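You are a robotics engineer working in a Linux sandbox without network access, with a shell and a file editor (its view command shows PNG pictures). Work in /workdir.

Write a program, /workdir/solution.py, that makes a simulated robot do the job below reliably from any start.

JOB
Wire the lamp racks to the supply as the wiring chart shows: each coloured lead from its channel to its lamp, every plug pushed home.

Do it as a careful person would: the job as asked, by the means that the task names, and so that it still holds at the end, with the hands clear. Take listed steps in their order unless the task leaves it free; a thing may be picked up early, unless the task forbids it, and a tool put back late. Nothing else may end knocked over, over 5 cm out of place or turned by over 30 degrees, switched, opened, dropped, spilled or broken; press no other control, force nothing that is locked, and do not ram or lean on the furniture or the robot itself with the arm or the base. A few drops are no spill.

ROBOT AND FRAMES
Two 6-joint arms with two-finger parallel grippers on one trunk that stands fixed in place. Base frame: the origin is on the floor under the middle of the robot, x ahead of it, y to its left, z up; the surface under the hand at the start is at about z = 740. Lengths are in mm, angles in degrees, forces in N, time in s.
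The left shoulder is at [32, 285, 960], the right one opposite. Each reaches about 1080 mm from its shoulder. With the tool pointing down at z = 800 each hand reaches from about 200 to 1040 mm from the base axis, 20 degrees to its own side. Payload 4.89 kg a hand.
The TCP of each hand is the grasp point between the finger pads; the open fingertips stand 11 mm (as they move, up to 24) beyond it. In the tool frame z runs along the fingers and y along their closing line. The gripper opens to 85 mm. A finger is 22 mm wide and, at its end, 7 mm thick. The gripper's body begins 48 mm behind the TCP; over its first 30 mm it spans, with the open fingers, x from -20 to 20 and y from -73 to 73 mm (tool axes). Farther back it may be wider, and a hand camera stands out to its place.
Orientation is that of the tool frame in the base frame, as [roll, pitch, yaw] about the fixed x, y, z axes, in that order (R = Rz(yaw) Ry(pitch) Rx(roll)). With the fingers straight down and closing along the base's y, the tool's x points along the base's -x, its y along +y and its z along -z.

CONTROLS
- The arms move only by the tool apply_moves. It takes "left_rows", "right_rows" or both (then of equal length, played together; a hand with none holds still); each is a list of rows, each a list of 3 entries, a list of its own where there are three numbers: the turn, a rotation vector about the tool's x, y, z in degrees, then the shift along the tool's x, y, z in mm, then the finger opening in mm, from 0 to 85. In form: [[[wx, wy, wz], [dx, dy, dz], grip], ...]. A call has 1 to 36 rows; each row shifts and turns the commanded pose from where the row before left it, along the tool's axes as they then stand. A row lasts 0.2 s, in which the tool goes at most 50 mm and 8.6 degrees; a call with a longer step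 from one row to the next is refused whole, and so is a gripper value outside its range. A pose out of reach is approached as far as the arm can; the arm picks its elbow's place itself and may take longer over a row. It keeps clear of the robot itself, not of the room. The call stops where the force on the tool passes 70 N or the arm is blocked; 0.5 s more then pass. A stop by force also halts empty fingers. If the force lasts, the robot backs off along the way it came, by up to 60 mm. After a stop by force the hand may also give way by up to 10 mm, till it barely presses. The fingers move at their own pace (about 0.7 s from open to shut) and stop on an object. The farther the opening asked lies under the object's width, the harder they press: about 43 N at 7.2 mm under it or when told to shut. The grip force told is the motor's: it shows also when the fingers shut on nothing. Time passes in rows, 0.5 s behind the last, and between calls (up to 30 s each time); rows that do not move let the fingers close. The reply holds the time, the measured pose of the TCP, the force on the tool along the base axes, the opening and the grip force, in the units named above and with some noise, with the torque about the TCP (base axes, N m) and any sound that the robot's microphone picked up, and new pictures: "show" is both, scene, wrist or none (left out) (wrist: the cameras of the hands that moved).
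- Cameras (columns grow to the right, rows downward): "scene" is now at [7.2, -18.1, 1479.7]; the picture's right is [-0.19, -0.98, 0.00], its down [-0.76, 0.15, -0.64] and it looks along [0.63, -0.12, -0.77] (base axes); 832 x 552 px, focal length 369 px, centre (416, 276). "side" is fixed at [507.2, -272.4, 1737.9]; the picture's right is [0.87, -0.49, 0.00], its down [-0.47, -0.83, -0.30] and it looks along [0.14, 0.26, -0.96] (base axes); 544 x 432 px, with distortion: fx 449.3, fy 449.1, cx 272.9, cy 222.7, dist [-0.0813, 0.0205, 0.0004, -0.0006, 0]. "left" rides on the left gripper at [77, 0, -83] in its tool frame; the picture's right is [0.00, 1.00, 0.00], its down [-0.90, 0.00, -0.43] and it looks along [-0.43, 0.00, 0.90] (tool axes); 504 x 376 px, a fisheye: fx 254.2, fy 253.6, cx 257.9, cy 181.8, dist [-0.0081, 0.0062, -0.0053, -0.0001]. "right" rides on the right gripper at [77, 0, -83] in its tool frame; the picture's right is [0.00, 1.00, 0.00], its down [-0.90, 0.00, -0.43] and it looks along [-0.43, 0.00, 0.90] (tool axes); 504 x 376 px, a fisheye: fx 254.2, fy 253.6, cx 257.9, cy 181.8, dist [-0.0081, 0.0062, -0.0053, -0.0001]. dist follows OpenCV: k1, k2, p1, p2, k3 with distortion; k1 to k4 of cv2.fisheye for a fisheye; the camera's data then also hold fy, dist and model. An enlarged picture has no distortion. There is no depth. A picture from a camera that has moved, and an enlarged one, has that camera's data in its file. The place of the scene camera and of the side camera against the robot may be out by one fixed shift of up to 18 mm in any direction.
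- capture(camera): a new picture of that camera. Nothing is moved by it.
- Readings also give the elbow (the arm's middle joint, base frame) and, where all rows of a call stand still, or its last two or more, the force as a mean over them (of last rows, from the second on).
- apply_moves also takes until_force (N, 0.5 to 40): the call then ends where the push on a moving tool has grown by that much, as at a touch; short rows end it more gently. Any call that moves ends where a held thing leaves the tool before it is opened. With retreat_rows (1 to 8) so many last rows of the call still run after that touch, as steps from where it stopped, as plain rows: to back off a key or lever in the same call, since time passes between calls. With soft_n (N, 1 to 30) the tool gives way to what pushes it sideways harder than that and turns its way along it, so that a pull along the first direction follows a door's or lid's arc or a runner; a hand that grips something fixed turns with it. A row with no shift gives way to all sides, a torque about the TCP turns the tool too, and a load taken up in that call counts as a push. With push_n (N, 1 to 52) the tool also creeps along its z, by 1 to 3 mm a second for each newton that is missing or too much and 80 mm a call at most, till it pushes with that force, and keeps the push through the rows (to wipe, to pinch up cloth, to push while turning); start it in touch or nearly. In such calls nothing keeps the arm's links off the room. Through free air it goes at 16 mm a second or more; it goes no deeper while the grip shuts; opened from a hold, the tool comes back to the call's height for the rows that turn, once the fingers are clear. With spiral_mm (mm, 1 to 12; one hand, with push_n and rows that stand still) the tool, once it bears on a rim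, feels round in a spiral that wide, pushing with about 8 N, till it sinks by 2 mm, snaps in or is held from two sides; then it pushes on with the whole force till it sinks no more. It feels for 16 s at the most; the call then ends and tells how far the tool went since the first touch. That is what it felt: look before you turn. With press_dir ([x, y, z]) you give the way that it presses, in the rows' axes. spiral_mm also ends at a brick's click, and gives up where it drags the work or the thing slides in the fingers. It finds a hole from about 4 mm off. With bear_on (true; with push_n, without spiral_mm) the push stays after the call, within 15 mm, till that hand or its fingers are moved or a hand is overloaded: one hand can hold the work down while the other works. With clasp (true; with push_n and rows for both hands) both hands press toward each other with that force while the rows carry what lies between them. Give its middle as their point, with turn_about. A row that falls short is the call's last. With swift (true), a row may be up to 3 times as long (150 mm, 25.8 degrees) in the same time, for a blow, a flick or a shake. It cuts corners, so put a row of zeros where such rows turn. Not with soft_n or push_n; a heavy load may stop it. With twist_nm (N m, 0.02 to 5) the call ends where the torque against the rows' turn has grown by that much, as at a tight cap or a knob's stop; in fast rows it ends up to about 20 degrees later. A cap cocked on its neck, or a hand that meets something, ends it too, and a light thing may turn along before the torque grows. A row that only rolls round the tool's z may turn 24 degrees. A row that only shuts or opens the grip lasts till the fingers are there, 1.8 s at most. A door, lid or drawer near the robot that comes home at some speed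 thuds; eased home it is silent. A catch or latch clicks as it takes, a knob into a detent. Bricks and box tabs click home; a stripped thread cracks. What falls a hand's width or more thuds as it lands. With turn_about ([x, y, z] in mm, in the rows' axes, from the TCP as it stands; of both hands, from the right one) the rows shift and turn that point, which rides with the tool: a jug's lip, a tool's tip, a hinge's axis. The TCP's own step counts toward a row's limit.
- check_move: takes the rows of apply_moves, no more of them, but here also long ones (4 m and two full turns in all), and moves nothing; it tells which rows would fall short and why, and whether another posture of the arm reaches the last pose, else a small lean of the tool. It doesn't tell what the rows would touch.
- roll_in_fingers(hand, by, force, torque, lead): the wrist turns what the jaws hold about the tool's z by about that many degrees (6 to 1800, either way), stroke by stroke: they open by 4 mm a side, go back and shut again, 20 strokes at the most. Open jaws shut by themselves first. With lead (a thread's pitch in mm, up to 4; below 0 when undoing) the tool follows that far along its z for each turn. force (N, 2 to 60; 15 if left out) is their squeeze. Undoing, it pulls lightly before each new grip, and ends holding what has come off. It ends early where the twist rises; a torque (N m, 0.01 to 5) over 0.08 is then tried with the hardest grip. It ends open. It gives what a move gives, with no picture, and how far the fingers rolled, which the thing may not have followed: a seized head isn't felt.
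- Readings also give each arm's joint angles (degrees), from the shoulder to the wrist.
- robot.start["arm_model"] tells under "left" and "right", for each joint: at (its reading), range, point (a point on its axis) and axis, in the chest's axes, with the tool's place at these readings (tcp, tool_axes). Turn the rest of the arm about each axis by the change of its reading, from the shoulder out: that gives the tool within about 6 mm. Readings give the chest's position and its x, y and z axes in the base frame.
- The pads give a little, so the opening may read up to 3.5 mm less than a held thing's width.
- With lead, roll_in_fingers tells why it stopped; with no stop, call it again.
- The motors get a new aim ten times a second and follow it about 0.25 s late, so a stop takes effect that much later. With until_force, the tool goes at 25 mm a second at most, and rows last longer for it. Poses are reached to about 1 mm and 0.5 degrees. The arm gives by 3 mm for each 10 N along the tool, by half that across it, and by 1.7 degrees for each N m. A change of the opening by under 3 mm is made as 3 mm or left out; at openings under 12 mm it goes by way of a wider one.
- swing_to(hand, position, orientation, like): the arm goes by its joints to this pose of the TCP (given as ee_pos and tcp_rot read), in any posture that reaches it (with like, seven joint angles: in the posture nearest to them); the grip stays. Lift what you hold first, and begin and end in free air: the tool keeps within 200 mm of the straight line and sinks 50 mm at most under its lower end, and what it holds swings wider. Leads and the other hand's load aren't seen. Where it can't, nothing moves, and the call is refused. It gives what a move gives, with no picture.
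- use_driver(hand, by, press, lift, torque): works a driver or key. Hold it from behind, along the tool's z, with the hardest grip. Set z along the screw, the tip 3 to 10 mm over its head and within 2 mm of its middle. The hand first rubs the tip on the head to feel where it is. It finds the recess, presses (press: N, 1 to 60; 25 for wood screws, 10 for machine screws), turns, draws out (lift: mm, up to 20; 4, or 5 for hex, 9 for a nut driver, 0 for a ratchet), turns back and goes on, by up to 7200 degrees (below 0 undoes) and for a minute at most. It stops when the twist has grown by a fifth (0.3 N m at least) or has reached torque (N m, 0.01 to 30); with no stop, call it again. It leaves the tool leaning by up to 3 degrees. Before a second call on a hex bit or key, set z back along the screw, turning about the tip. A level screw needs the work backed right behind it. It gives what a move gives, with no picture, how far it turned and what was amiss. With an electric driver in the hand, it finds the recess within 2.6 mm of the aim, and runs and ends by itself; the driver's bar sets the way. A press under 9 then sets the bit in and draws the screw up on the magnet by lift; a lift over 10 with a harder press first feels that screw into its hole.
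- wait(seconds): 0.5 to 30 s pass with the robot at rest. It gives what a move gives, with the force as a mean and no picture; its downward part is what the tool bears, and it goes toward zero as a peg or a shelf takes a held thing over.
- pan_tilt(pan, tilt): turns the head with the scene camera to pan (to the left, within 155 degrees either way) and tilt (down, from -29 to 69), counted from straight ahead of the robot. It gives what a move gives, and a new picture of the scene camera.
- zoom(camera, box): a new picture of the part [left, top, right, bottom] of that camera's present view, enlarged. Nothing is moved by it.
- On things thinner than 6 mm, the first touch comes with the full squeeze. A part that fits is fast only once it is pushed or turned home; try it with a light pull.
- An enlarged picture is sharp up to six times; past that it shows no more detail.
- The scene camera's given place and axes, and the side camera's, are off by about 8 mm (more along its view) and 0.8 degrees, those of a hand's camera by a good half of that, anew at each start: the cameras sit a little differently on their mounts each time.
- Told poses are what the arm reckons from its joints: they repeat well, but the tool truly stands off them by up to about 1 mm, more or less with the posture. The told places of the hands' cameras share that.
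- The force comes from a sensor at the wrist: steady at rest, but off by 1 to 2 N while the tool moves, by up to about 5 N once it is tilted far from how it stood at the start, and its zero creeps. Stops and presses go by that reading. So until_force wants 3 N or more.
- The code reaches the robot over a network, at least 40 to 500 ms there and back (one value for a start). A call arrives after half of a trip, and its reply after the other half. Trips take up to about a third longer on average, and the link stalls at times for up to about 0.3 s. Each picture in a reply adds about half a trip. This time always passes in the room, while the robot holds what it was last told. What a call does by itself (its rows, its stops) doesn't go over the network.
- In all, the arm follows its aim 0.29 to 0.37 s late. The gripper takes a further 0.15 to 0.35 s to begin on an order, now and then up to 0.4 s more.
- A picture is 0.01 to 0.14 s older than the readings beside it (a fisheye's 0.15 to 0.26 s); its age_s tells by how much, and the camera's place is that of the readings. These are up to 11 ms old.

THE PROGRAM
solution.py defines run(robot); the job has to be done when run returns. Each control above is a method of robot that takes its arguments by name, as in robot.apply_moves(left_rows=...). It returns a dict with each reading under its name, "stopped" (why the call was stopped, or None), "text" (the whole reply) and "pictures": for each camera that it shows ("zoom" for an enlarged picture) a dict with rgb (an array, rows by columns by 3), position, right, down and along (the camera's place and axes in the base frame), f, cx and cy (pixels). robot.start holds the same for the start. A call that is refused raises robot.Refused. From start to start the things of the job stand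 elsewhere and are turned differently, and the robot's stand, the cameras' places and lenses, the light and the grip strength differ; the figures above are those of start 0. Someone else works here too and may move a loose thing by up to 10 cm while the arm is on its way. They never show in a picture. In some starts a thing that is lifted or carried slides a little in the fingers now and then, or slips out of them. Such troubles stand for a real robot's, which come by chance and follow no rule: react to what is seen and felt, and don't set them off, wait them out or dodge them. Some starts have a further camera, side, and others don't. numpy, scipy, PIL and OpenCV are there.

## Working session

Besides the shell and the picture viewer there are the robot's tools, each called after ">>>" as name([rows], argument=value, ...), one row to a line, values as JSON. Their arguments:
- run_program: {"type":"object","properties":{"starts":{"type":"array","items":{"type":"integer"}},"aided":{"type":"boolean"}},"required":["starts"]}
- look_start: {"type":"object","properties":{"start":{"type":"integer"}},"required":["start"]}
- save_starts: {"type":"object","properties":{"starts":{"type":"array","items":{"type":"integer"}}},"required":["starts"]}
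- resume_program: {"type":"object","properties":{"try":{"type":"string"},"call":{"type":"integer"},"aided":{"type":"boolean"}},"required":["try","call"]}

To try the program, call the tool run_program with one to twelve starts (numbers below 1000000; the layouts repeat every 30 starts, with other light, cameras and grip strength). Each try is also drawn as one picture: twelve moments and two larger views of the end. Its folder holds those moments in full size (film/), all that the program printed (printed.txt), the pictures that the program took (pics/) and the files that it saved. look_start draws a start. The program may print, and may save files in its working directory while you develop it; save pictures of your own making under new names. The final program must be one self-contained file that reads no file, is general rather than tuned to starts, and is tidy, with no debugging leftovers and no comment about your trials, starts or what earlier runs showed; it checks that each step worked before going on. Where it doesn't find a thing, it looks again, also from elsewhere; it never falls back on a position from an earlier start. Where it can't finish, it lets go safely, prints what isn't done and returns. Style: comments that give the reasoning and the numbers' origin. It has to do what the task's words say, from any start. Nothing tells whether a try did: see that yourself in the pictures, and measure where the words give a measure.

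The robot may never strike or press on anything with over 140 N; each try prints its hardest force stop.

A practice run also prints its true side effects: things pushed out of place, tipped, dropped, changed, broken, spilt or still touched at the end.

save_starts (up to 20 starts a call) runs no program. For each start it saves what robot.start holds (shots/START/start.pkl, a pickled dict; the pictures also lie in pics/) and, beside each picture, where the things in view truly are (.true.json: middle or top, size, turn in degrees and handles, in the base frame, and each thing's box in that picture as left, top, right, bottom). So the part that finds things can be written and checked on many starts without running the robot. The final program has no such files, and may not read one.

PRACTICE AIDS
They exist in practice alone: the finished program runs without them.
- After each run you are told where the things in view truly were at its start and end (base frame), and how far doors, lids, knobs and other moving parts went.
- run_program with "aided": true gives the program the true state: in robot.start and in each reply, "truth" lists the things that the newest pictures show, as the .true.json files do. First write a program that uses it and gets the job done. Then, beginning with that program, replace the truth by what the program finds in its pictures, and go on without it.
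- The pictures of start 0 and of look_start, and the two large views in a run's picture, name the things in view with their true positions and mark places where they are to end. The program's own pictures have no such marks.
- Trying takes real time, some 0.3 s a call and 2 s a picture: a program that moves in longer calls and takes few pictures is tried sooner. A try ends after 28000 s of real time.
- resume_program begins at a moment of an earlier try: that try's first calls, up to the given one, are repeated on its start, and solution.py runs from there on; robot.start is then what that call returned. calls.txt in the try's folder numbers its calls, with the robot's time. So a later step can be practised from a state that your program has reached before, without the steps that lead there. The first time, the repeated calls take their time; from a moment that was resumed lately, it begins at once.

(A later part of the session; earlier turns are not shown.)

```bash
cd /workdir && ls -la && wc -l src/*.py solution.py && cat build.py
```

```text
total 216
drwxr-xr-x 10 agent agent  4096 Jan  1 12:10 .
drwxr-xr-x 22 root  root   4096 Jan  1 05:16 ..
-rw-r--r--  1 agent agent  3077 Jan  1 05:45 ba0.py
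-rw-r--r--  1 agent agent  3139 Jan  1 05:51 base.py
-rw-r--r--  1 agent agent  1301 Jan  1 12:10 build.py
-rw-r--r--  1 agent agent   196 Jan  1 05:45 cal_left.pkl
-rw-r--r--  1 agent agent   196 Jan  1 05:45 cal_right.pkl
-rw-r--r--  1 agent agent  1046 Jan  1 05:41 geo.py
-rw-r--r--  1 agent agent  1199 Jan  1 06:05 glyphs.txt
-rwxr-xr-x  1 agent agent   388 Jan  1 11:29 lg.sh
-rw-r--r--  1 agent agent   359 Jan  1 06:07 mont.py
-rw-r--r--  1 agent agent   712 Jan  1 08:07 p0.py
-rw-r--r--  1 agent agent  1403 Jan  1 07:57 p1.py
-rw-r--r--  1 agent agent  2648 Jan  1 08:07 p2.py
-rw-r--r--  1 agent agent   130 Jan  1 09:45 p3.py
drwxr-xr-x  2 agent agent  4096 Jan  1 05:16 pics
-rw-r--r--  1 agent agent  1573 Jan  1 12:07 reach.py
drwxr-xr-x 30 agent agent  4096 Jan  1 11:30 runs
-rw-r--r--  1 agent agent   991 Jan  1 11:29 second.py
drwxr-xr-x 32 agent agent  4096 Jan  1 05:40 shots
-rw-r--r--  1 agent agent  1483 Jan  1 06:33 show.py
-rw-r--r--  1 agent agent  1588 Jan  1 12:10 sm.py
-rw-r--r--  1 agent agent 71833 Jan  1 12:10 solution.py
drwxr-xr-x  2 agent agent  4096 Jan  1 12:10 src
drwxr-xr-x  2 agent agent  4096 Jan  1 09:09 src_v1
drwxr-xr-x  2 agent agent  4096 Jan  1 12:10 src_v2
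drwxr-xr-x  3 agent agent  4096 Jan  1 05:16 start0
-rw-r--r--  1 agent agent  1393 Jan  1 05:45 t1.py
-rw-r--r--  1 agent agent  1581 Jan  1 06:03 t2.py
-rw-r--r--  1 agent agent  1072 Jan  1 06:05 t3.py
-rw-r--r--  1 agent agent  2088 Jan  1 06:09 t4.py
-rw-r--r--  1 agent agent   836 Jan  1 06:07 t5.py
-rw-r--r--  1 agent agent  1564 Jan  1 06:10 t6.py
-rw-r--r--  1 agent agent   313 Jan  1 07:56 t7.py
-rw-r--r--  1 agent agent  1035 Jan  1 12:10 t8.py
drwxr-xr-x  2 agent agent  4096 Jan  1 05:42 v
   145 src/a_head.py
   185 src/b_station.py
   303 src/c_leads.py
   205 src/d_hand.py
   101 src/e_grips.py
   430 src/f_job.py
    52 src/z_dev.py
  1424 solution.py
  2845 total
import sys,glob,pickle,base64,os
mode=sys.argv[1] if len(sys.argv)>1 else 'dev'
s=''.join(open(f).read() for f in sorted(glob.glob('src/[a-y]_*.py')))
if mode=='final': s=''.join(l for l in s.splitlines(True) if not l.rstrip().endswith('# dev')).rstrip()+'\n'
else:
    if mode in('probe','resume'):
        run=sorted(glob.glob('runs/'+sys.argv[2]+'*'))[-1]; call=int(sys.argv[3])
        V=pickle.load(open(run+'/views.pkl','rb'))
        st=None
        if os.path.exists(run+'/states.pkl'):
            S=pickle.load(open(run+'/states.pkl','rb')); k=max([c for c in S if c<=call],default=None); st=S.get(k); print('state of call',k,'of',sorted(S))
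        S0=pickle.load(open('shots/0/start.pkl','rb'))
        hands={d['hand']:dict(origin=d['origin'],frame=d['frame'],cam=d['cam']) for d in V}
        meta={h:dict(S0['pictures'][h],rgb=None) for h in('left','right')}
        s+='\nimport pickle,base64\nRESUME=pickle.loads(base64.b64decode(%r))\n'%base64.b64encode(pickle.dumps(dict(arm_model=S0['arm_model'],hands=hands,meta=meta,state=st,call=call,mode=mode)))
        if mode=='probe': s+=open(sys.argv[4]).read()+'\n'
    else: s+='\nRESUME=None\n'
    s+='\n'+open('src/z_dev.py').read()
compile(s,'solution.py','exec')
open('solution.py','w').write(s); print(len(s.splitlines()),'lines')
```

```bash
cd /workdir && cat src/a_head.py src/b_station.py
```

```text
"""Wire the lamp racks to the supply as the wiring chart shows.

The head camera finds the row of sockets and reads the chart. Each hand then
calibrates its own camera on the sockets' rings. Plug after plug is picked off
the table, measured in the fingers, lined up with its hole by sight and pushed
until it snaps home. A plug that lies hemmed in is first laid in a free place.

Lengths are in mm, angles in degrees, forces in N. The "bench frame" has its
origin on the table under the middle of the supply's front: x goes into the
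front, y to the left along it, z up.
"""
from collections import Counter
from itertools import product

import cv2
import numpy as np
from scipy.optimize import least_squares, linear_sum_assignment
from scipy.spatial.transform import Rotation

TABLE_Z = 740.0            # given with the job; every grasp feels for it anew

# The apparatus, measured in calibrated close-ups of the hand cameras.
SOCKET_Y = {"A": 305, "B": 250, "C": 195,
            "1": 110, "2": 66, "3": 22, "4": -22, "5": -66, "6": -110,
            "D": -195, "E": -250, "F": -305}
SOCKET_Z = 47.7
RING_R, HOLE_R = 9.0, 3.75
BOX_TOP = 105.0            # the supply is 92 high, the lamps reach a little higher
BOX_END = 345.0            # the racks' outer ends
TABLE_DEPTH = 330.0        # from the fronts to the table's near edge

# A plug along its axis, from the middle of its round body.
BODY_R, BODY_HALF = 6.5, 14.0
PIN_TIP = 24.0
BOOT_END, BOOT_R = -24.0, (4.15, 2.75)
CORD_R = 2.0
COLOURS = ("red", "yellow", "blue", "green", "white", "black")

# A finger; its tip stands this far beyond the TCP when the gripper is nearly shut.
FINGER_TIP, FINGER_HALF, FINGER_THICK = 23.5, 11.0, 7.5

UP = np.array([0.0, 0.0, 1.0])
AHEAD = np.array([1.0, 0.0, 0.0])


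# ---------------------------------------------------------------- geometry

def turn_z(angle):
    return Rotation.from_euler("z", angle, degrees=True).as_matrix()


def heading(angle):
    return np.array([np.cos(np.radians(angle)), np.sin(np.radians(angle)), 0.0])


def wrap(angle):
    return (angle + 180.0) % 360.0 - 180.0


def unit(v):
    return v / np.linalg.norm(v, axis=-1, keepdims=True)


def tool_axes(yaw, lean):
    """Fingers down and leaning ahead by `lean`, the camera on the trailing side."""
    pitch = Rotation.from_euler("y", -lean, degrees=True).as_matrix()
    return turn_z(yaw) @ pitch @ np.diag([-1.0, 1.0, -1.0])


def yaw_and_lean(axes):
    yaw = np.degrees(np.arctan2(-axes[0, 1], axes[1, 1]))
    return yaw, np.degrees(np.arctan2(axes[:, 2] @ heading(yaw), -axes[2, 2]))


class View:
    """A picture with its camera's place and axes (columns: right, down, along)."""

    def __init__(self, picture, position=None, axes=None):
        self.picture = picture
        self.rgb = np.ascontiguousarray(picture["rgb"])
        if position is None:
            position = picture["position"]
            axes = np.array([picture["right"], picture["down"], picture["along"]]).T
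        self.position, self.axes = np.asarray(position, float), np.asarray(axes, float)
        self.focal = np.array([picture["f"], picture.get("fy", picture["f"])], float)
        self.centre = np.array([picture["cx"], picture["cy"]], float)
        self.size = np.array(self.rgb.shape[1::-1], float)

    def seen_from(self, position, axes):
        """The same picture, described in the frame with this origin and these axes."""
        return View(self.picture, (self.position - position) @ axes, axes.T @ self.axes)

    def project(self, points):
        q = (np.asarray(points, float) - self.position) @ self.axes
        if self.picture.get("model") == "fisheye":
            # The lens' further terms move a point by under 2 px, and this
            # model only serves to choose what to enlarge.
            r = np.maximum(np.hypot(q[..., 0], q[..., 1]), 1e-9)
            scale = np.arctan2(r, q[..., 2]) / r
        else:
            scale = 1.0 / np.maximum(q[..., 2], 1e-6)
        return self.centre + self.focal * q[..., :2] * scale[..., None]

    def hit(self, pixels, axis, value):
        """Where the rays through these pixels meet the plane point[axis] = value."""
        xy = (np.asarray(pixels, float) - self.centre) / self.focal
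        rays = np.concatenate([xy, np.ones_like(xy[..., :1])], -1) @ self.axes.T
        reach = (value - self.position[axis]) / rays[..., axis]
        return self.position + rays * reach[..., None]

    def holds(self, pixels, margin=1):
        return np.all((pixels >= margin) & (pixels <= self.size - 1 - margin), axis=-1)

    def box(self, points):
        """The zoom box that takes in these points."""
        uv = self.project(points).reshape(-1, 2)
        low = np.clip(uv.min(0), 0, self.size - 40)
        high = np.clip(uv.max(0), low + 40, self.size)
        return [int(low[0]), int(low[1]), int(high[0]), int(high[1])]


def sample(image, pixels):
    """Bilinear look-up at an array of (column, row) pairs."""
    grid = np.asarray(pixels, np.float32)
    flat = grid.reshape(-1, 2)
    padded = np.zeros((-(-len(flat) // 1000) * 1000, 2), np.float32)
    padded[:len(flat)] = flat
    values = cv2.remap(image, padded.reshape(-1, 1000, 2), None, cv2.INTER_LINEAR,
                       borderMode=cv2.BORDER_REPLICATE)
    values = values.reshape((-1,) + image.shape[2:])[:len(flat)]
    return values.reshape(grid.shape[:-1] + image.shape[2:])


def grid_of(*axes):
    return np.stack(np.meshgrid(*axes, indexing="ij"), -1).astype(float)


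def corners(x, y, z):
    return grid_of(np.atleast_1d(x), np.atleast_1d(y), np.atleast_1d(z)).reshape(-1, 3)


def socket_point(name):
    return np.array([0.0, SOCKET_Y[name], SOCKET_Z])


# ------------------------------------------------------- sockets and chart

def find_rings(view):
    """Middles of the light rings that have a dark hole in their centre."""
    grey = cv2.GaussianBlur(cv2.cvtColor(view.rgb, cv2.COLOR_RGB2GRAY), (0, 0), 0.7)
    found = []
    for level in range(40, 240, 10):
        contours, tree = cv2.findContours((grey > level).astype(np.uint8),
                                          cv2.RETR_CCOMP, cv2.CHAIN_APPROX_NONE)
        for hole, links in zip(contours, [] if tree is None else tree[0]):
            if links[3] < 0 or len(hole) < 8 or not 22 < len(contours[links[3]]) < 600:
                continue
            rim = contours[links[3]]
            middle, (a, b), angle = cv2.fitEllipse(rim)
            hole_middle, (hole_a, hole_b), _ = cv2.fitEllipse(hole)
            # The hole is 0.42 of the ring across; letters fail this or are not round.
            if (not min(a, b) > 0.3 * max(a, b) or not 0.09 < hole_a * hole_b / (a * b) < 0.34
                    or np.hypot(*np.subtract(middle, hole_middle)) > 0.08 * max(a, b)):
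                continue
            along = (rim[:, 0] - middle) @ turn_z(angle)[:2, :2] / [a / 2, b / 2]
            if np.abs(np.hypot(*along.T) - 1).max() * min(a, b) / 2 < 1.0:
                found.append(middle)
    # A true ring shows at several grey levels.
    found, rings = np.reshape(found, (-1, 2)), []
    while len(found):
        same = np.hypot(*(found - found[0]).T) < 4
        if same.sum() >= 2:
            rings.append(np.median(found[same], 0))
        found = found[~same]
    return np.reshape(rings, (-1, 2))


def fit_socket_row(points):
    """Origin and yaw of the row of sockets among ring positions, or None."""
    pattern = np.array(list(SOCKET_Y.values()), float)
    best = (0, None)
    for first in points:
        for second in points:
            span = first[:2] - second[:2]
            length = np.hypot(*span)
            if span[1] < 0.7 * length or length < 200:
                continue
            # The head camera's height error scales the row by up to 5 %.
            scales = length / (pattern[:, None] - pattern + 1e-9)
            for i, j in zip(*np.nonzero(np.abs(scales - 1) < 0.06)):
                step = span / (pattern[i] - pattern[j])
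                row = first[:2] + (pattern - pattern[i])[:, None] * step
                count = (np.linalg.norm(row[:, None] - points[:, :2], axis=2).min(1) < 5).sum()
                if count > best[0]:
                    best = (count, (row.mean(0), step))
    # No shifted copy of the pattern matches more than 7 of its 12 sockets.
    if best[0] < 8:
        return None
    middle, step = best[1]
    return middle, np.degrees(np.arctan2(-step[0], step[1])), np.hypot(*step)


def name_rings(view, reach):
    """Pair the rings in a bench-frame view with sockets, the row being within `reach`."""
    pixels = find_rings(view)
    points = view.hit(pixels, 2, SOCKET_Z)
    names = list(SOCKET_Y)
    sockets = np.array([socket_point(name) for name in names])
    best, best_score = {}, 0
    for shift in (points[:, None] - sockets).reshape(-1, 3):
        if np.linalg.norm(shift) < reach:
            apart = np.linalg.norm(points[:, None] - shift - sockets, axis=2)
            pairs = {names[j]: pixels[i] for i, j in zip(*np.nonzero(apart < 6))}
            score = len(pairs) - np.linalg.norm(shift) / (2 * reach)
            if score > best_score:
                best, best_score = pairs, score
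    return best


def find_hole(view, guess, reach=5.0):
    """The hole near `guess` on the front's plane, and how well it matches (0 to 1).

    Only the inner part of the ring is matched: the fingers hide the rest.
    """
    step, radius = 0.15, 5.8
    n, m = int((reach + radius) / step), int(radius / step)
    offsets = grid_of(np.arange(-n, n + 1), np.arange(-n, n + 1)) * step
    plane = guess + np.concatenate([np.zeros_like(offsets[..., :1]), offsets], -1)
    grey = cv2.cvtColor(view.rgb, cv2.COLOR_RGB2GRAY).astype(np.float32)
    patch = sample(grey, view.project(plane))
    r = np.linalg.norm(offsets[n - m:n + m + 1, n - m:n + m + 1], axis=-1)
    ring = np.clip((r - HOLE_R) / 0.6 + 0.5, 0, 1).astype(np.float32)
    match = cv2.matchTemplate(patch, ring, cv2.TM_CCOEFF_NORMED,
                              mask=(r < radius).astype(np.float32))
    match = np.nan_to_num(match, nan=0.0, posinf=0.0, neginf=0.0)
    i, j = np.unravel_index(np.argmax(match), match.shape)
    return plane[i + m, j + m], float(match[i, j])


# The shapes of the chart's bold, narrow type, each scaled to fill 7 x 11 cells.
TYPE_SHEET = """
...#### .#####. .#####. ..####. ####### .#####. .#####. ######. .#####. ######. ####### #######
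####### ####### ####### ..####. ####### ####### .#####. ####### ####### ####### ####### #######
####### ###.### ###.### ..####. ###.... ###.### .#####. ###.### ###.### ###.### ###.... ####...
..##### ###.### ....### .#####. ######. ###.... .#####. ###.### ###.### ###.### ###.... ####...
..##### ....### ...###. .##.##. ####### ######. .##.##. ######. ###.... ###.### ######. #######
..##### ...###. ...###. .##.##. .##.### ####### .##.##. ######. ###.... ###.### ######. #######
..##### ..###.. ....### ###.##. ....### ###.### ###.### ###.### ###.### ###.### ###.... ####...
..##### .###... ###.### ####### ###.### ###.### ####### ###.### ###.### ###.### ###.... ####...
..##### .###... ###.### ####### ###.### ###.### ####### ###.### ###.### ###.### ###.... ####...
..##### ####### ######. ....##. ####### ####### ###.### ####### ####### ####### ####### ####...
..##### ####### .#####. ....##. .#####. .#####. ###.### ######. .#####. ######. ####### ####...
"""
GLYPHS = {name: TYPE_SHEET.split()[i::12] for i, name in enumerate("123456ABCDEF")}


def read_glyphs(cuts, names):
    """Name six cut-out glyphs, each name once; None if one fits badly."""
    def vector(cells):
        cells = cv2.GaussianBlur(np.float32(cells), (0, 0), 0.5).ravel()
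        return unit(cells - cells.mean())

    shapes = [vector([[c == "#" for c in row] for row in GLYPHS[name]]) for name in names]
    seen = [vector(cv2.resize(np.float32(cut), (7, 11), interpolation=cv2.INTER_AREA))
            for cut in cuts]
    likeness = np.array(seen) @ np.array(shapes).T
    rows, columns = linear_sum_assignment(-likeness)
    return [names[c] for c in columns] if likeness[rows, columns].min() > 0.6 else None


def chart_plane(y, z):
    """The chart leans back behind the supply; this is near enough to square it up."""
    return np.stack([150.0 + 0.3 * z, y, z], -1)


def chart_rows(view):
    """Cut the chart into rows of (icon's colour against the paper, digit, letter)."""
    z, y = np.meshgrid(np.arange(430, 20, -0.5), np.arange(280, -280, -0.5), indexing="ij")
    flat = sample(view.rgb, view.project(chart_plane(y, z))).astype(np.float32)
    paper = cv2.morphologyEx(cv2.blur(flat, (5, 5)), cv2.MORPH_CLOSE, np.ones((71, 71)))
    tint = flat / np.maximum(paper, 1)
    _, labels, stats, middles = cv2.connectedComponentsWithStats(np.uint8(tint.min(2) < 0.66))
    left, top, width, height, area = stats.T
    # An icon is a dumbbell nine times as long as high that fills half its box.
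    icons = ((width > 200) & (width > 6 * height) & (width < 13 * height)
             & (area > 0.4 * width * height) & (area < 0.75 * width * height))
    if icons.sum() < 3:
        return []
    start, length, thick = (np.median(a[icons]) for a in (left, width, height))
    # Digits and letters stand next to the icons and are 1.5 times as high.
    tall = (height > 1.15 * thick) & (height < 1.9 * thick) & (width < height)
    across = (middles[:, 0] - start) / length
    digits = np.nonzero(tall & (across > -0.27) & (across < -0.05))[0]
    letters = np.nonzero(tall & (across > 1.05) & (across < 1.3))[0]

    def cut(i):
        return labels[top[i]:top[i] + height[i], left[i]:left[i] + width[i]] == i

    rows = []
    for digit in digits:
        level = top[digit] + height[digit] / 2
        for letter in letters:
            other = top[letter] + height[letter] / 2
            if abs(other - level) < 0.7 * thick:
                blocks = [[start + 0.08 * length, 0.83 * level + 0.17 * other],
                          [start + 0.92 * length, 0.17 * level + 0.83 * other]]
                colour = sample(cv2.blur(tint, (7, 7)), blocks).mean(0)
                rows.append((colour, cut(digit), cut(letter)))
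    return rows


# The icons' inks against the paper, in the order of COLOURS.
INKS = np.array([[0.9, 0.27, 0.25], [1.0, 0.92, 0.25], [0.27, 0.47, 0.9],
                 [0.32, 0.72, 0.4], [1.0, 1.0, 1.0], [0.22, 0.22, 0.24]])


def read_chart(view):
    """{colour: (channel, lamp)} from a bench-frame view of the chart; empty if in doubt."""
    rows = chart_rows(view)
    if len(rows) != len(COLOURS):
        return {}
    tints, digits, letters = zip(*rows)
    apart = np.linalg.norm(np.array(tints)[:, None] - INKS, axis=2)
    order, colours = linear_sum_assignment(apart)
    channels, lamps = read_glyphs(digits, "123456"), read_glyphs(letters, "ABCDEF")
    if channels is None or lamps is None or apart[order, colours].max() > 0.45:
        return {}
    return {COLOURS[c]: pair for c, pair in zip(colours, zip(channels, lamps))}
```

```bash
cd /workdir && cat src/c_leads.py
```

```text
# ------------------------------------------------------------ leads and plugs

def lead_shares(tint, step):
    """How much of each pixel is each lead (0 to 1), from its colour against the table's.

    Against the table, red is about (1.4, 0.4, 0.4), yellow (1.6, 1.3, 0.4), blue
    (0.4, 0.7, 1.4), green (0.4, 0.95, 0.5), white 1.45 and black 0.4 all through.
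    The hue, which a shadow leaves alone, tells the first four apart.
    """
    r, g, b = np.moveaxis(tint, -1, 0)
    u, v = r - (g + b) / 2, (g - b) * 0.866
    hue = np.degrees(np.arctan2(v, u))
    chroma = np.hypot(u, v) / (np.maximum(np.maximum(r, g), b) + 0.15)
    shares = {}
    for colour, middle, half, full in (("red", 0, 27, 0.5), ("yellow", 50, 25, 0.5),
                                       ("blue", -140, 40, 0.42), ("green", 130, 40, 0.32)):
        shares[colour] = (np.clip((chroma - 0.1) / (full - 0.1), 0, 1)
                          * (np.abs(wrap(hue - middle)) < half))
    grey = np.clip((0.22 - chroma) / 0.1, 0, 1)
    light = (r + g + b) / 3
    shares["white"] = np.clip((light - 1.08) / 0.2, 0, 1) * grey
    # A black plug's sheen reaches 0.7 and is as light as a shadow beside a plug;
    # only the sheen has dark on both sides.
    dark = np.float32(np.clip((0.63 - light) / 0.12, 0, 1) * grey)
    disc = cv2.getStructuringElement(cv2.MORPH_ELLIPSE, (int(10 / step) | 1,) * 2)
    shares["black"] = (cv2.morphologyEx(dark, cv2.MORPH_CLOSE, disc)
                       * np.clip((0.82 - light) / 0.1, 0, 1) * grey)
    return {colour: np.float32(share) for colour, share in shares.items()}


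class TableMap:
    """A bench-frame view laid out on the level of a lying plug's axis."""

    def __init__(self, view, x_range, y_range, step, plugged):
        self.view, self.step, self.plugged = view, step, plugged
        self.origin = np.array([x_range[0], y_range[0]], float)
        self.points = grid_of(np.arange(*x_range, step), np.arange(*y_range, step),
                              [BODY_R])[:, :, 0]
        pixels = view.project(self.points)
        x, y = self.points[..., 0], self.points[..., 1]
        self.seen = view.holds(pixels) & ((x < -3) | (np.abs(y) > BOX_END + 40))
        # A plug in its socket hides the table behind it and is no lying plug.
        x, y, _ = np.moveaxis(view.hit(pixels, 2, SOCKET_Z), -1, 0)
        hidden = np.zeros_like(self.seen)
        for socket in plugged:
            hidden |= (x > BOOT_END - BODY_HALF) & (np.abs(y - SOCKET_Y[socket]) < BODY_R + 2)
        hidden &= self.seen
        self.seen &= ~hidden
        self.inside = np.pad(np.ones(np.subtract(self.seen.shape, 2), np.float32), 1)
        self.rgb = sample(view.rgb, pixels).astype(np.float32)
        self.shares = lead_shares(self.rgb / self.table_colour(), step)
        for share in self.shares.values():
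            share *= self.seen
        self.taken = np.clip(sum(self.shares.values()) + hidden, 0, 1)

    def table_colour(self):
        """The bare table's colour at each cell: a median over 60 mm, which leads don't fill."""
        on_table = self.seen & (self.points[..., 0] > 30 - TABLE_DEPTH)
        usual = np.median(self.rgb[on_table if on_table.any() else slice(None)].reshape(-1, 3), 0)
        light = (self.rgb / np.maximum(usual, 1)).mean(2)
        light[~self.seen] = 1.0
        shape = light.shape[::-1]
        coarse = cv2.resize(light, None, fx=self.step / 3, fy=self.step / 3,
                            interpolation=cv2.INTER_AREA)
        coarse = cv2.medianBlur(np.uint8(np.clip(coarse * 128, 80, 160)), 21)
        return np.maximum(usual, 1) * cv2.resize(np.float32(coarse), shape)[..., None] / 128

    def at(self, layer, points):
        cells = (np.asarray(points)[..., :2] - self.origin) / self.step
        return sample(np.asarray(layer, np.float32), cells[..., ::-1])

    def in_the_way(self, plug, point, yaw, opening):
        """The areas (square mm) of other things under and between fingers that come down here."""
        half = opening / 2
        local = corners(np.arange(-FINGER_HALF - 1, FINGER_HALF + 1.1),
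                        np.arange(-half - FINGER_THICK - 1, half + FINGER_THICK + 1.1), 0)
        points = point + local @ turn_z(yaw).T
        other = sum(self.at(self.shares[colour], points)
                    # A plug's pin and sheen pass for white, its shade for black.
                    * (~plug.covers(points) if colour in ("white", "black") else 1)
                    for colour in COLOURS if colour != plug.colour)
        own = self.at(self.shares[plug.colour], points)
        under = np.abs(local[:, 1]) > half - 1
        return float(np.sum((other + own)[under] > 0.6)), float(np.sum(other[~under] > 0.6))

    def all_but(self, plug):
        """What lies on the table beside this plug and the near part of its cord."""
        others = self.taken * ~plug.covers(self.points)
        for point, _ in self.trace_cord(plug):
            row, column = (point[:2] - self.origin) / self.step
            cv2.circle(others, (int(column), int(row)), int(5 / self.step), 0, -1)
        return others

    def find_plugs(self, colour):
        """The lying plugs of this colour, the best match first."""
        own = self.shares[colour]
        covered = own + 0.6 * np.clip(self.taken - own, 0, 1)
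        size = int(9 / self.step) | 1
        solid = cv2.blur(own, (size, size))
        plugs = []
        for _ in range(12):
            cell = np.unravel_index(np.argmax(solid), solid.shape)
            if solid[cell] < 0.55:
                break
            point = self.points[cell]
            solid[np.linalg.norm(self.points - point, axis=-1) < 10] = 0
            plug = self.match_plug(colour, own, covered, point, 0.0, (9, 3.0), (180, 12))
            plug = self.match_plug(colour, own, covered, plug.point, plug.yaw, (3, 0.75), (10, 2))
            if plug.score > 0.6:
                plugs.append(plug)
        distinct = []
        for plug in sorted(plugs, key=lambda p: -p.score):
            if all(np.linalg.norm(plug.point - other.point) > 12.5
                   and not other.covers(plug.point) for other in distinct):
                distinct.append(plug)
        return distinct

    def match_plug(self, colour, own, covered, point, yaw, shifts, turns):
        """Search around a guess for the outline: body and tail filled, bare round about."""
        spread = np.arange(-shifts[0], shifts[0] + 0.01, shifts[1])
        places = point + corners(spread, spread, 0)
        yaws = yaw + np.arange(-turns[0], turns[0] + 0.01, turns[1])

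        def mean_of(layer, x, y):
            outline = np.array([corners(x, y, 0) @ turn_z(a).T for a in yaws])
            return self.at(layer, places[:, None, None] + outline).mean(-1)

        score = (0.3 * mean_of(own, np.linspace(-12, 12, 7), [-5, 0, 5])
                 + 0.45 * mean_of(covered, np.linspace(-12.5, 12.5, 7), [-5.2, 5.2])
                 + 0.25 * mean_of(covered, [-17, -20, -23, -27, -31, -35], 0)
                 - 0.5 * mean_of(own, np.linspace(-12, 12, 5), [-9, 9])
                 - 0.2 * mean_of(own, [18, 21, 28], [-4.5, 0, 4.5])
                 - 0.2 * mean_of(own, [-18, -22], [-6, 6]))
        i, j = np.unravel_index(np.argmax(score), score.shape)
        return Plug(colour, places[i], wrap(yaws[j]), 0.0, float(score[i, j]))

    def trace_cord(self, plug, length=170):
        """Points 5 mm apart along the plug's cord, each with its heading toward the plug."""
        own = self.shares[plug.colour]
        covered = own + 0.4 * np.clip(self.taken - own, 0, 1)
        point, yaw, path = plug.along(BOOT_END), plug.yaw, []
        bends = np.arange(-16, 17, 2.0)
        while 5 * len(path) < length:
            ways = np.array([heading(yaw + bend) for bend in bends])
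            probes = point - np.array([4, 8, 12, 16])[:, None, None] * ways
            fit = self.at(covered, probes).mean(0) - 0.004 * np.abs(bends)
            if fit.max() < 0.35 or self.at(self.inside, point[None])[0] < 0.5:
                break
            yaw += bends[np.argmax(fit)]
            point = point - 5 * heading(yaw)
            path.append((point, yaw))
        return path


class Plug:
    """A plug's pose: its body's middle, its heading and how far its pin points up."""

    def __init__(self, colour, point, yaw, pitch=0.0, score=0.0):
        self.colour, self.point = colour, np.array(point, float)
        self.yaw, self.pitch, self.score = float(yaw), float(pitch), score

    @property
    def axis(self):
        pitch = np.radians(self.pitch)
        return heading(self.yaw) * np.cos(pitch) + UP * np.sin(pitch)

    def along(self, distance):
        return self.point + np.multiply.outer(distance, self.axis)

    def slid(self, distance):
        return Plug(self.colour, self.along(distance), self.yaw, self.pitch)

    def covers(self, points):
        local = np.abs((points - self.point) @ turn_z(self.yaw))
        return (local[..., 0] < PIN_TIP + 2) & (local[..., 1] < BODY_R + 1.5)

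    def outline(self, eye):
        """Points on the edge of body and boot as seen from `eye`, and the ways outward."""
        axis, sight = self.axis, eye - self.point
        side = unit(np.cross(axis, sight))
        near = np.cross(side, axis)
        points, outward = [], []
        for sign in (-1, 1):
            for s in np.linspace(-12, 12, 9):
                points.append(self.along(s) + sign * BODY_R * side + 0.4 * near)
            for share in np.linspace(0.45, 0.9, 4):
                s = -BODY_HALF + share * (BOOT_END + BODY_HALF)
                points.append(self.along(s) + sign * np.interp(share, (0, 1), BOOT_R) * side)
            outward += [sign * side] * 13
        # Of each end's rim, one half stands against the background. The rims
        # are rounded by about half a millimetre.
        for end, angles in ((1, (-55, -40, -25, -10, 10, 25, 40, 55)), (-1, (-68, -58, 58, 68))):
            half = near if end * ((eye - self.along(end * BODY_HALF)) @ axis) < 0 else -near
            for angle in np.radians(angles):
                spoke = np.cos(angle) * half + np.sin(angle) * side
                points.append(self.along(end * (BODY_HALF - 0.2)) + (BODY_R - 0.2) * spoke)
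                outward.append(end * axis + np.sin(angle) * side * 0.5)
        return np.array(points), np.array(outward)


# The mix of red, green and blue that is high on each lead and low on whatever
# is grey behind it. It is linear, so that a blurred edge stays in its place.
CONTRAST = {"red": (1, -0.5, -0.5), "yellow": (0.5, 0.5, -1), "blue": (-1, 0, 1),
            "green": (-0.7, 1.2, -0.5), "white": (0.3, 0.3, 0.3), "black": (-0.6, -0.6, -0.6)}


def fit_plug(views, guess, doubt, reaches=(4.0, 2.5, 1.2, 0.7), about=0.0):
    """Fit a plug's outline to the edges in these views.

    `doubt` is how far the point `about` along its axis (x, y, z), its yaw and its pitch
    may be off the guess. The result's score is the share of the outline that met an edge.
    """
    layers = [cv2.GaussianBlur(view.rgb.astype(np.float32) @ np.float32(CONTRAST[guess.colour]),
                               (0, 0), 1.0) for view in views]
    pose = start = np.r_[guess.along(about), guess.yaw, guess.pitch]

    def plug_at(p):
        return Plug(guess.colour, p[:3], p[3], p[4]).slid(-about)

    for reach in reaches:
        edges = []
        for view, layer in zip(views, layers):
            points, outward = plug_at(pose).outline(view.position)
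            pixels = view.project(points)
            normals = unit(view.project(points + 0.1 * outward) - pixels)
            scale = view.focal[0] / ((pose[:3] - view.position) @ view.axes[:, 2])
            offsets = np.arange(-reach, reach + 0.01, 0.05)
            lines = pixels[:, None] + normals[:, None] * offsets[:, None] * scale
            half = normals[:, None] * max(1.2, 0.15 * scale)
            drop = sample(layer, lines - half) - sample(layer, lines + half)
            best = np.argmax(drop * (1 - 0.5 * (offsets / reach) ** 2), axis=1)
            strength = drop[np.arange(len(best)), best]
            # Under 4 grey levels a step is only the camera's grain.
            weight = np.clip((strength - 4) / 8, 0, 1) * view.holds(pixels, 3)
            edges.append((view, lines[np.arange(len(best)), best], normals / scale, weight))

        def misses(p):
            return [((view.project(plug_at(p).outline(view.position)[0]) - found) * normals).sum(1)
                    for view, found, normals, _ in edges]

        weights = np.concatenate([edge[3] for edge in edges])
        trust = weights
        for _ in range(4):
            miss = np.concatenate(misses(pose))
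            slopes = np.array([np.concatenate(misses(pose + 0.05 * e)) - miss
                               for e in np.eye(5)]).T / 0.05
            # An edge counts as good to 0.3 mm; those far off the rest belong to other things.
            system = np.vstack([slopes * trust[:, None] / 0.3, np.diag(1 / np.array(doubt))])
            wanted = np.r_[-miss * trust / 0.3, (start - pose) / doubt]
            change = np.linalg.lstsq(system, wanted, rcond=None)[0]
            pose, miss = pose + change, miss + slopes @ change
            trust = weights / np.sqrt(1 + (miss / (0.2 * reach)) ** 4)
    plug = plug_at(pose)
    plug.score = float(np.mean((np.abs(miss) < 0.4) & (weights > 0.3)))
    return plug


def best_fit(view, guesses, doubt, about=0.0):
    """The fit from the first guess, unless that from a later one is clearly better."""
    best = None
    for guess in guesses:
        plug = fit_plug([view], guess, doubt, (2.5, 1.2, 0.7), about)
        if best is None or plug.score > best.score + 0.08:
            best = plug
    return best


def find_plug(view, guess, doubt):
    """Fit a plug that may have slid by up to 12 mm along its axis."""
    return best_fit(view, [guess.slid(by) for by in (0, -4, 4, -8, 8, -12, 12)], doubt)


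def find_socketed(view, colour, socket):
    """Fit a plug whose pin is in this socket. Part way in, it droops and skews."""
    poses = [(0, 0, 0), (3, 0, 0)] + [(6, yaw, pitch) for pitch in (3, 14) for yaw in (0, -9, 9)]
    guesses = [Plug(colour, socket_point(socket), yaw, pitch).slid(-BODY_HALF - out)
               for out, yaw, pitch in poses]
    return best_fit(view, guesses, (3, 0.7, 0.7, 4, 4), BODY_HALF + 4)


class Held:
    """A plug between the fingers: its middle in the tool frame, and the lean that levels it."""

    def __init__(self, plug, position, axes, centred=True):
        self.colour = plug.colour
        self.point = (plug.point - position) @ axes
        if centred:
            self.point[1] = 0.0
        self.lean = yaw_and_lean(axes)[1] - plug.pitch

    def seen_at(self, position, axes):
        yaw, lean = yaw_and_lean(axes)
        return Plug(self.colour, position + axes @ self.point, yaw, lean - self.lean)

    def pose_for(self, tip):
        """The tool's pose that puts the pin's tip here, square to the front.

        With under 8 degrees of lean the knuckles would reach the front before the plug is home.
        """
        axes = tool_axes(0, np.clip(self.lean, 8, 35))
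        return tip - self.seen_at(np.zeros(3), axes).along(PIN_TIP), axes
```

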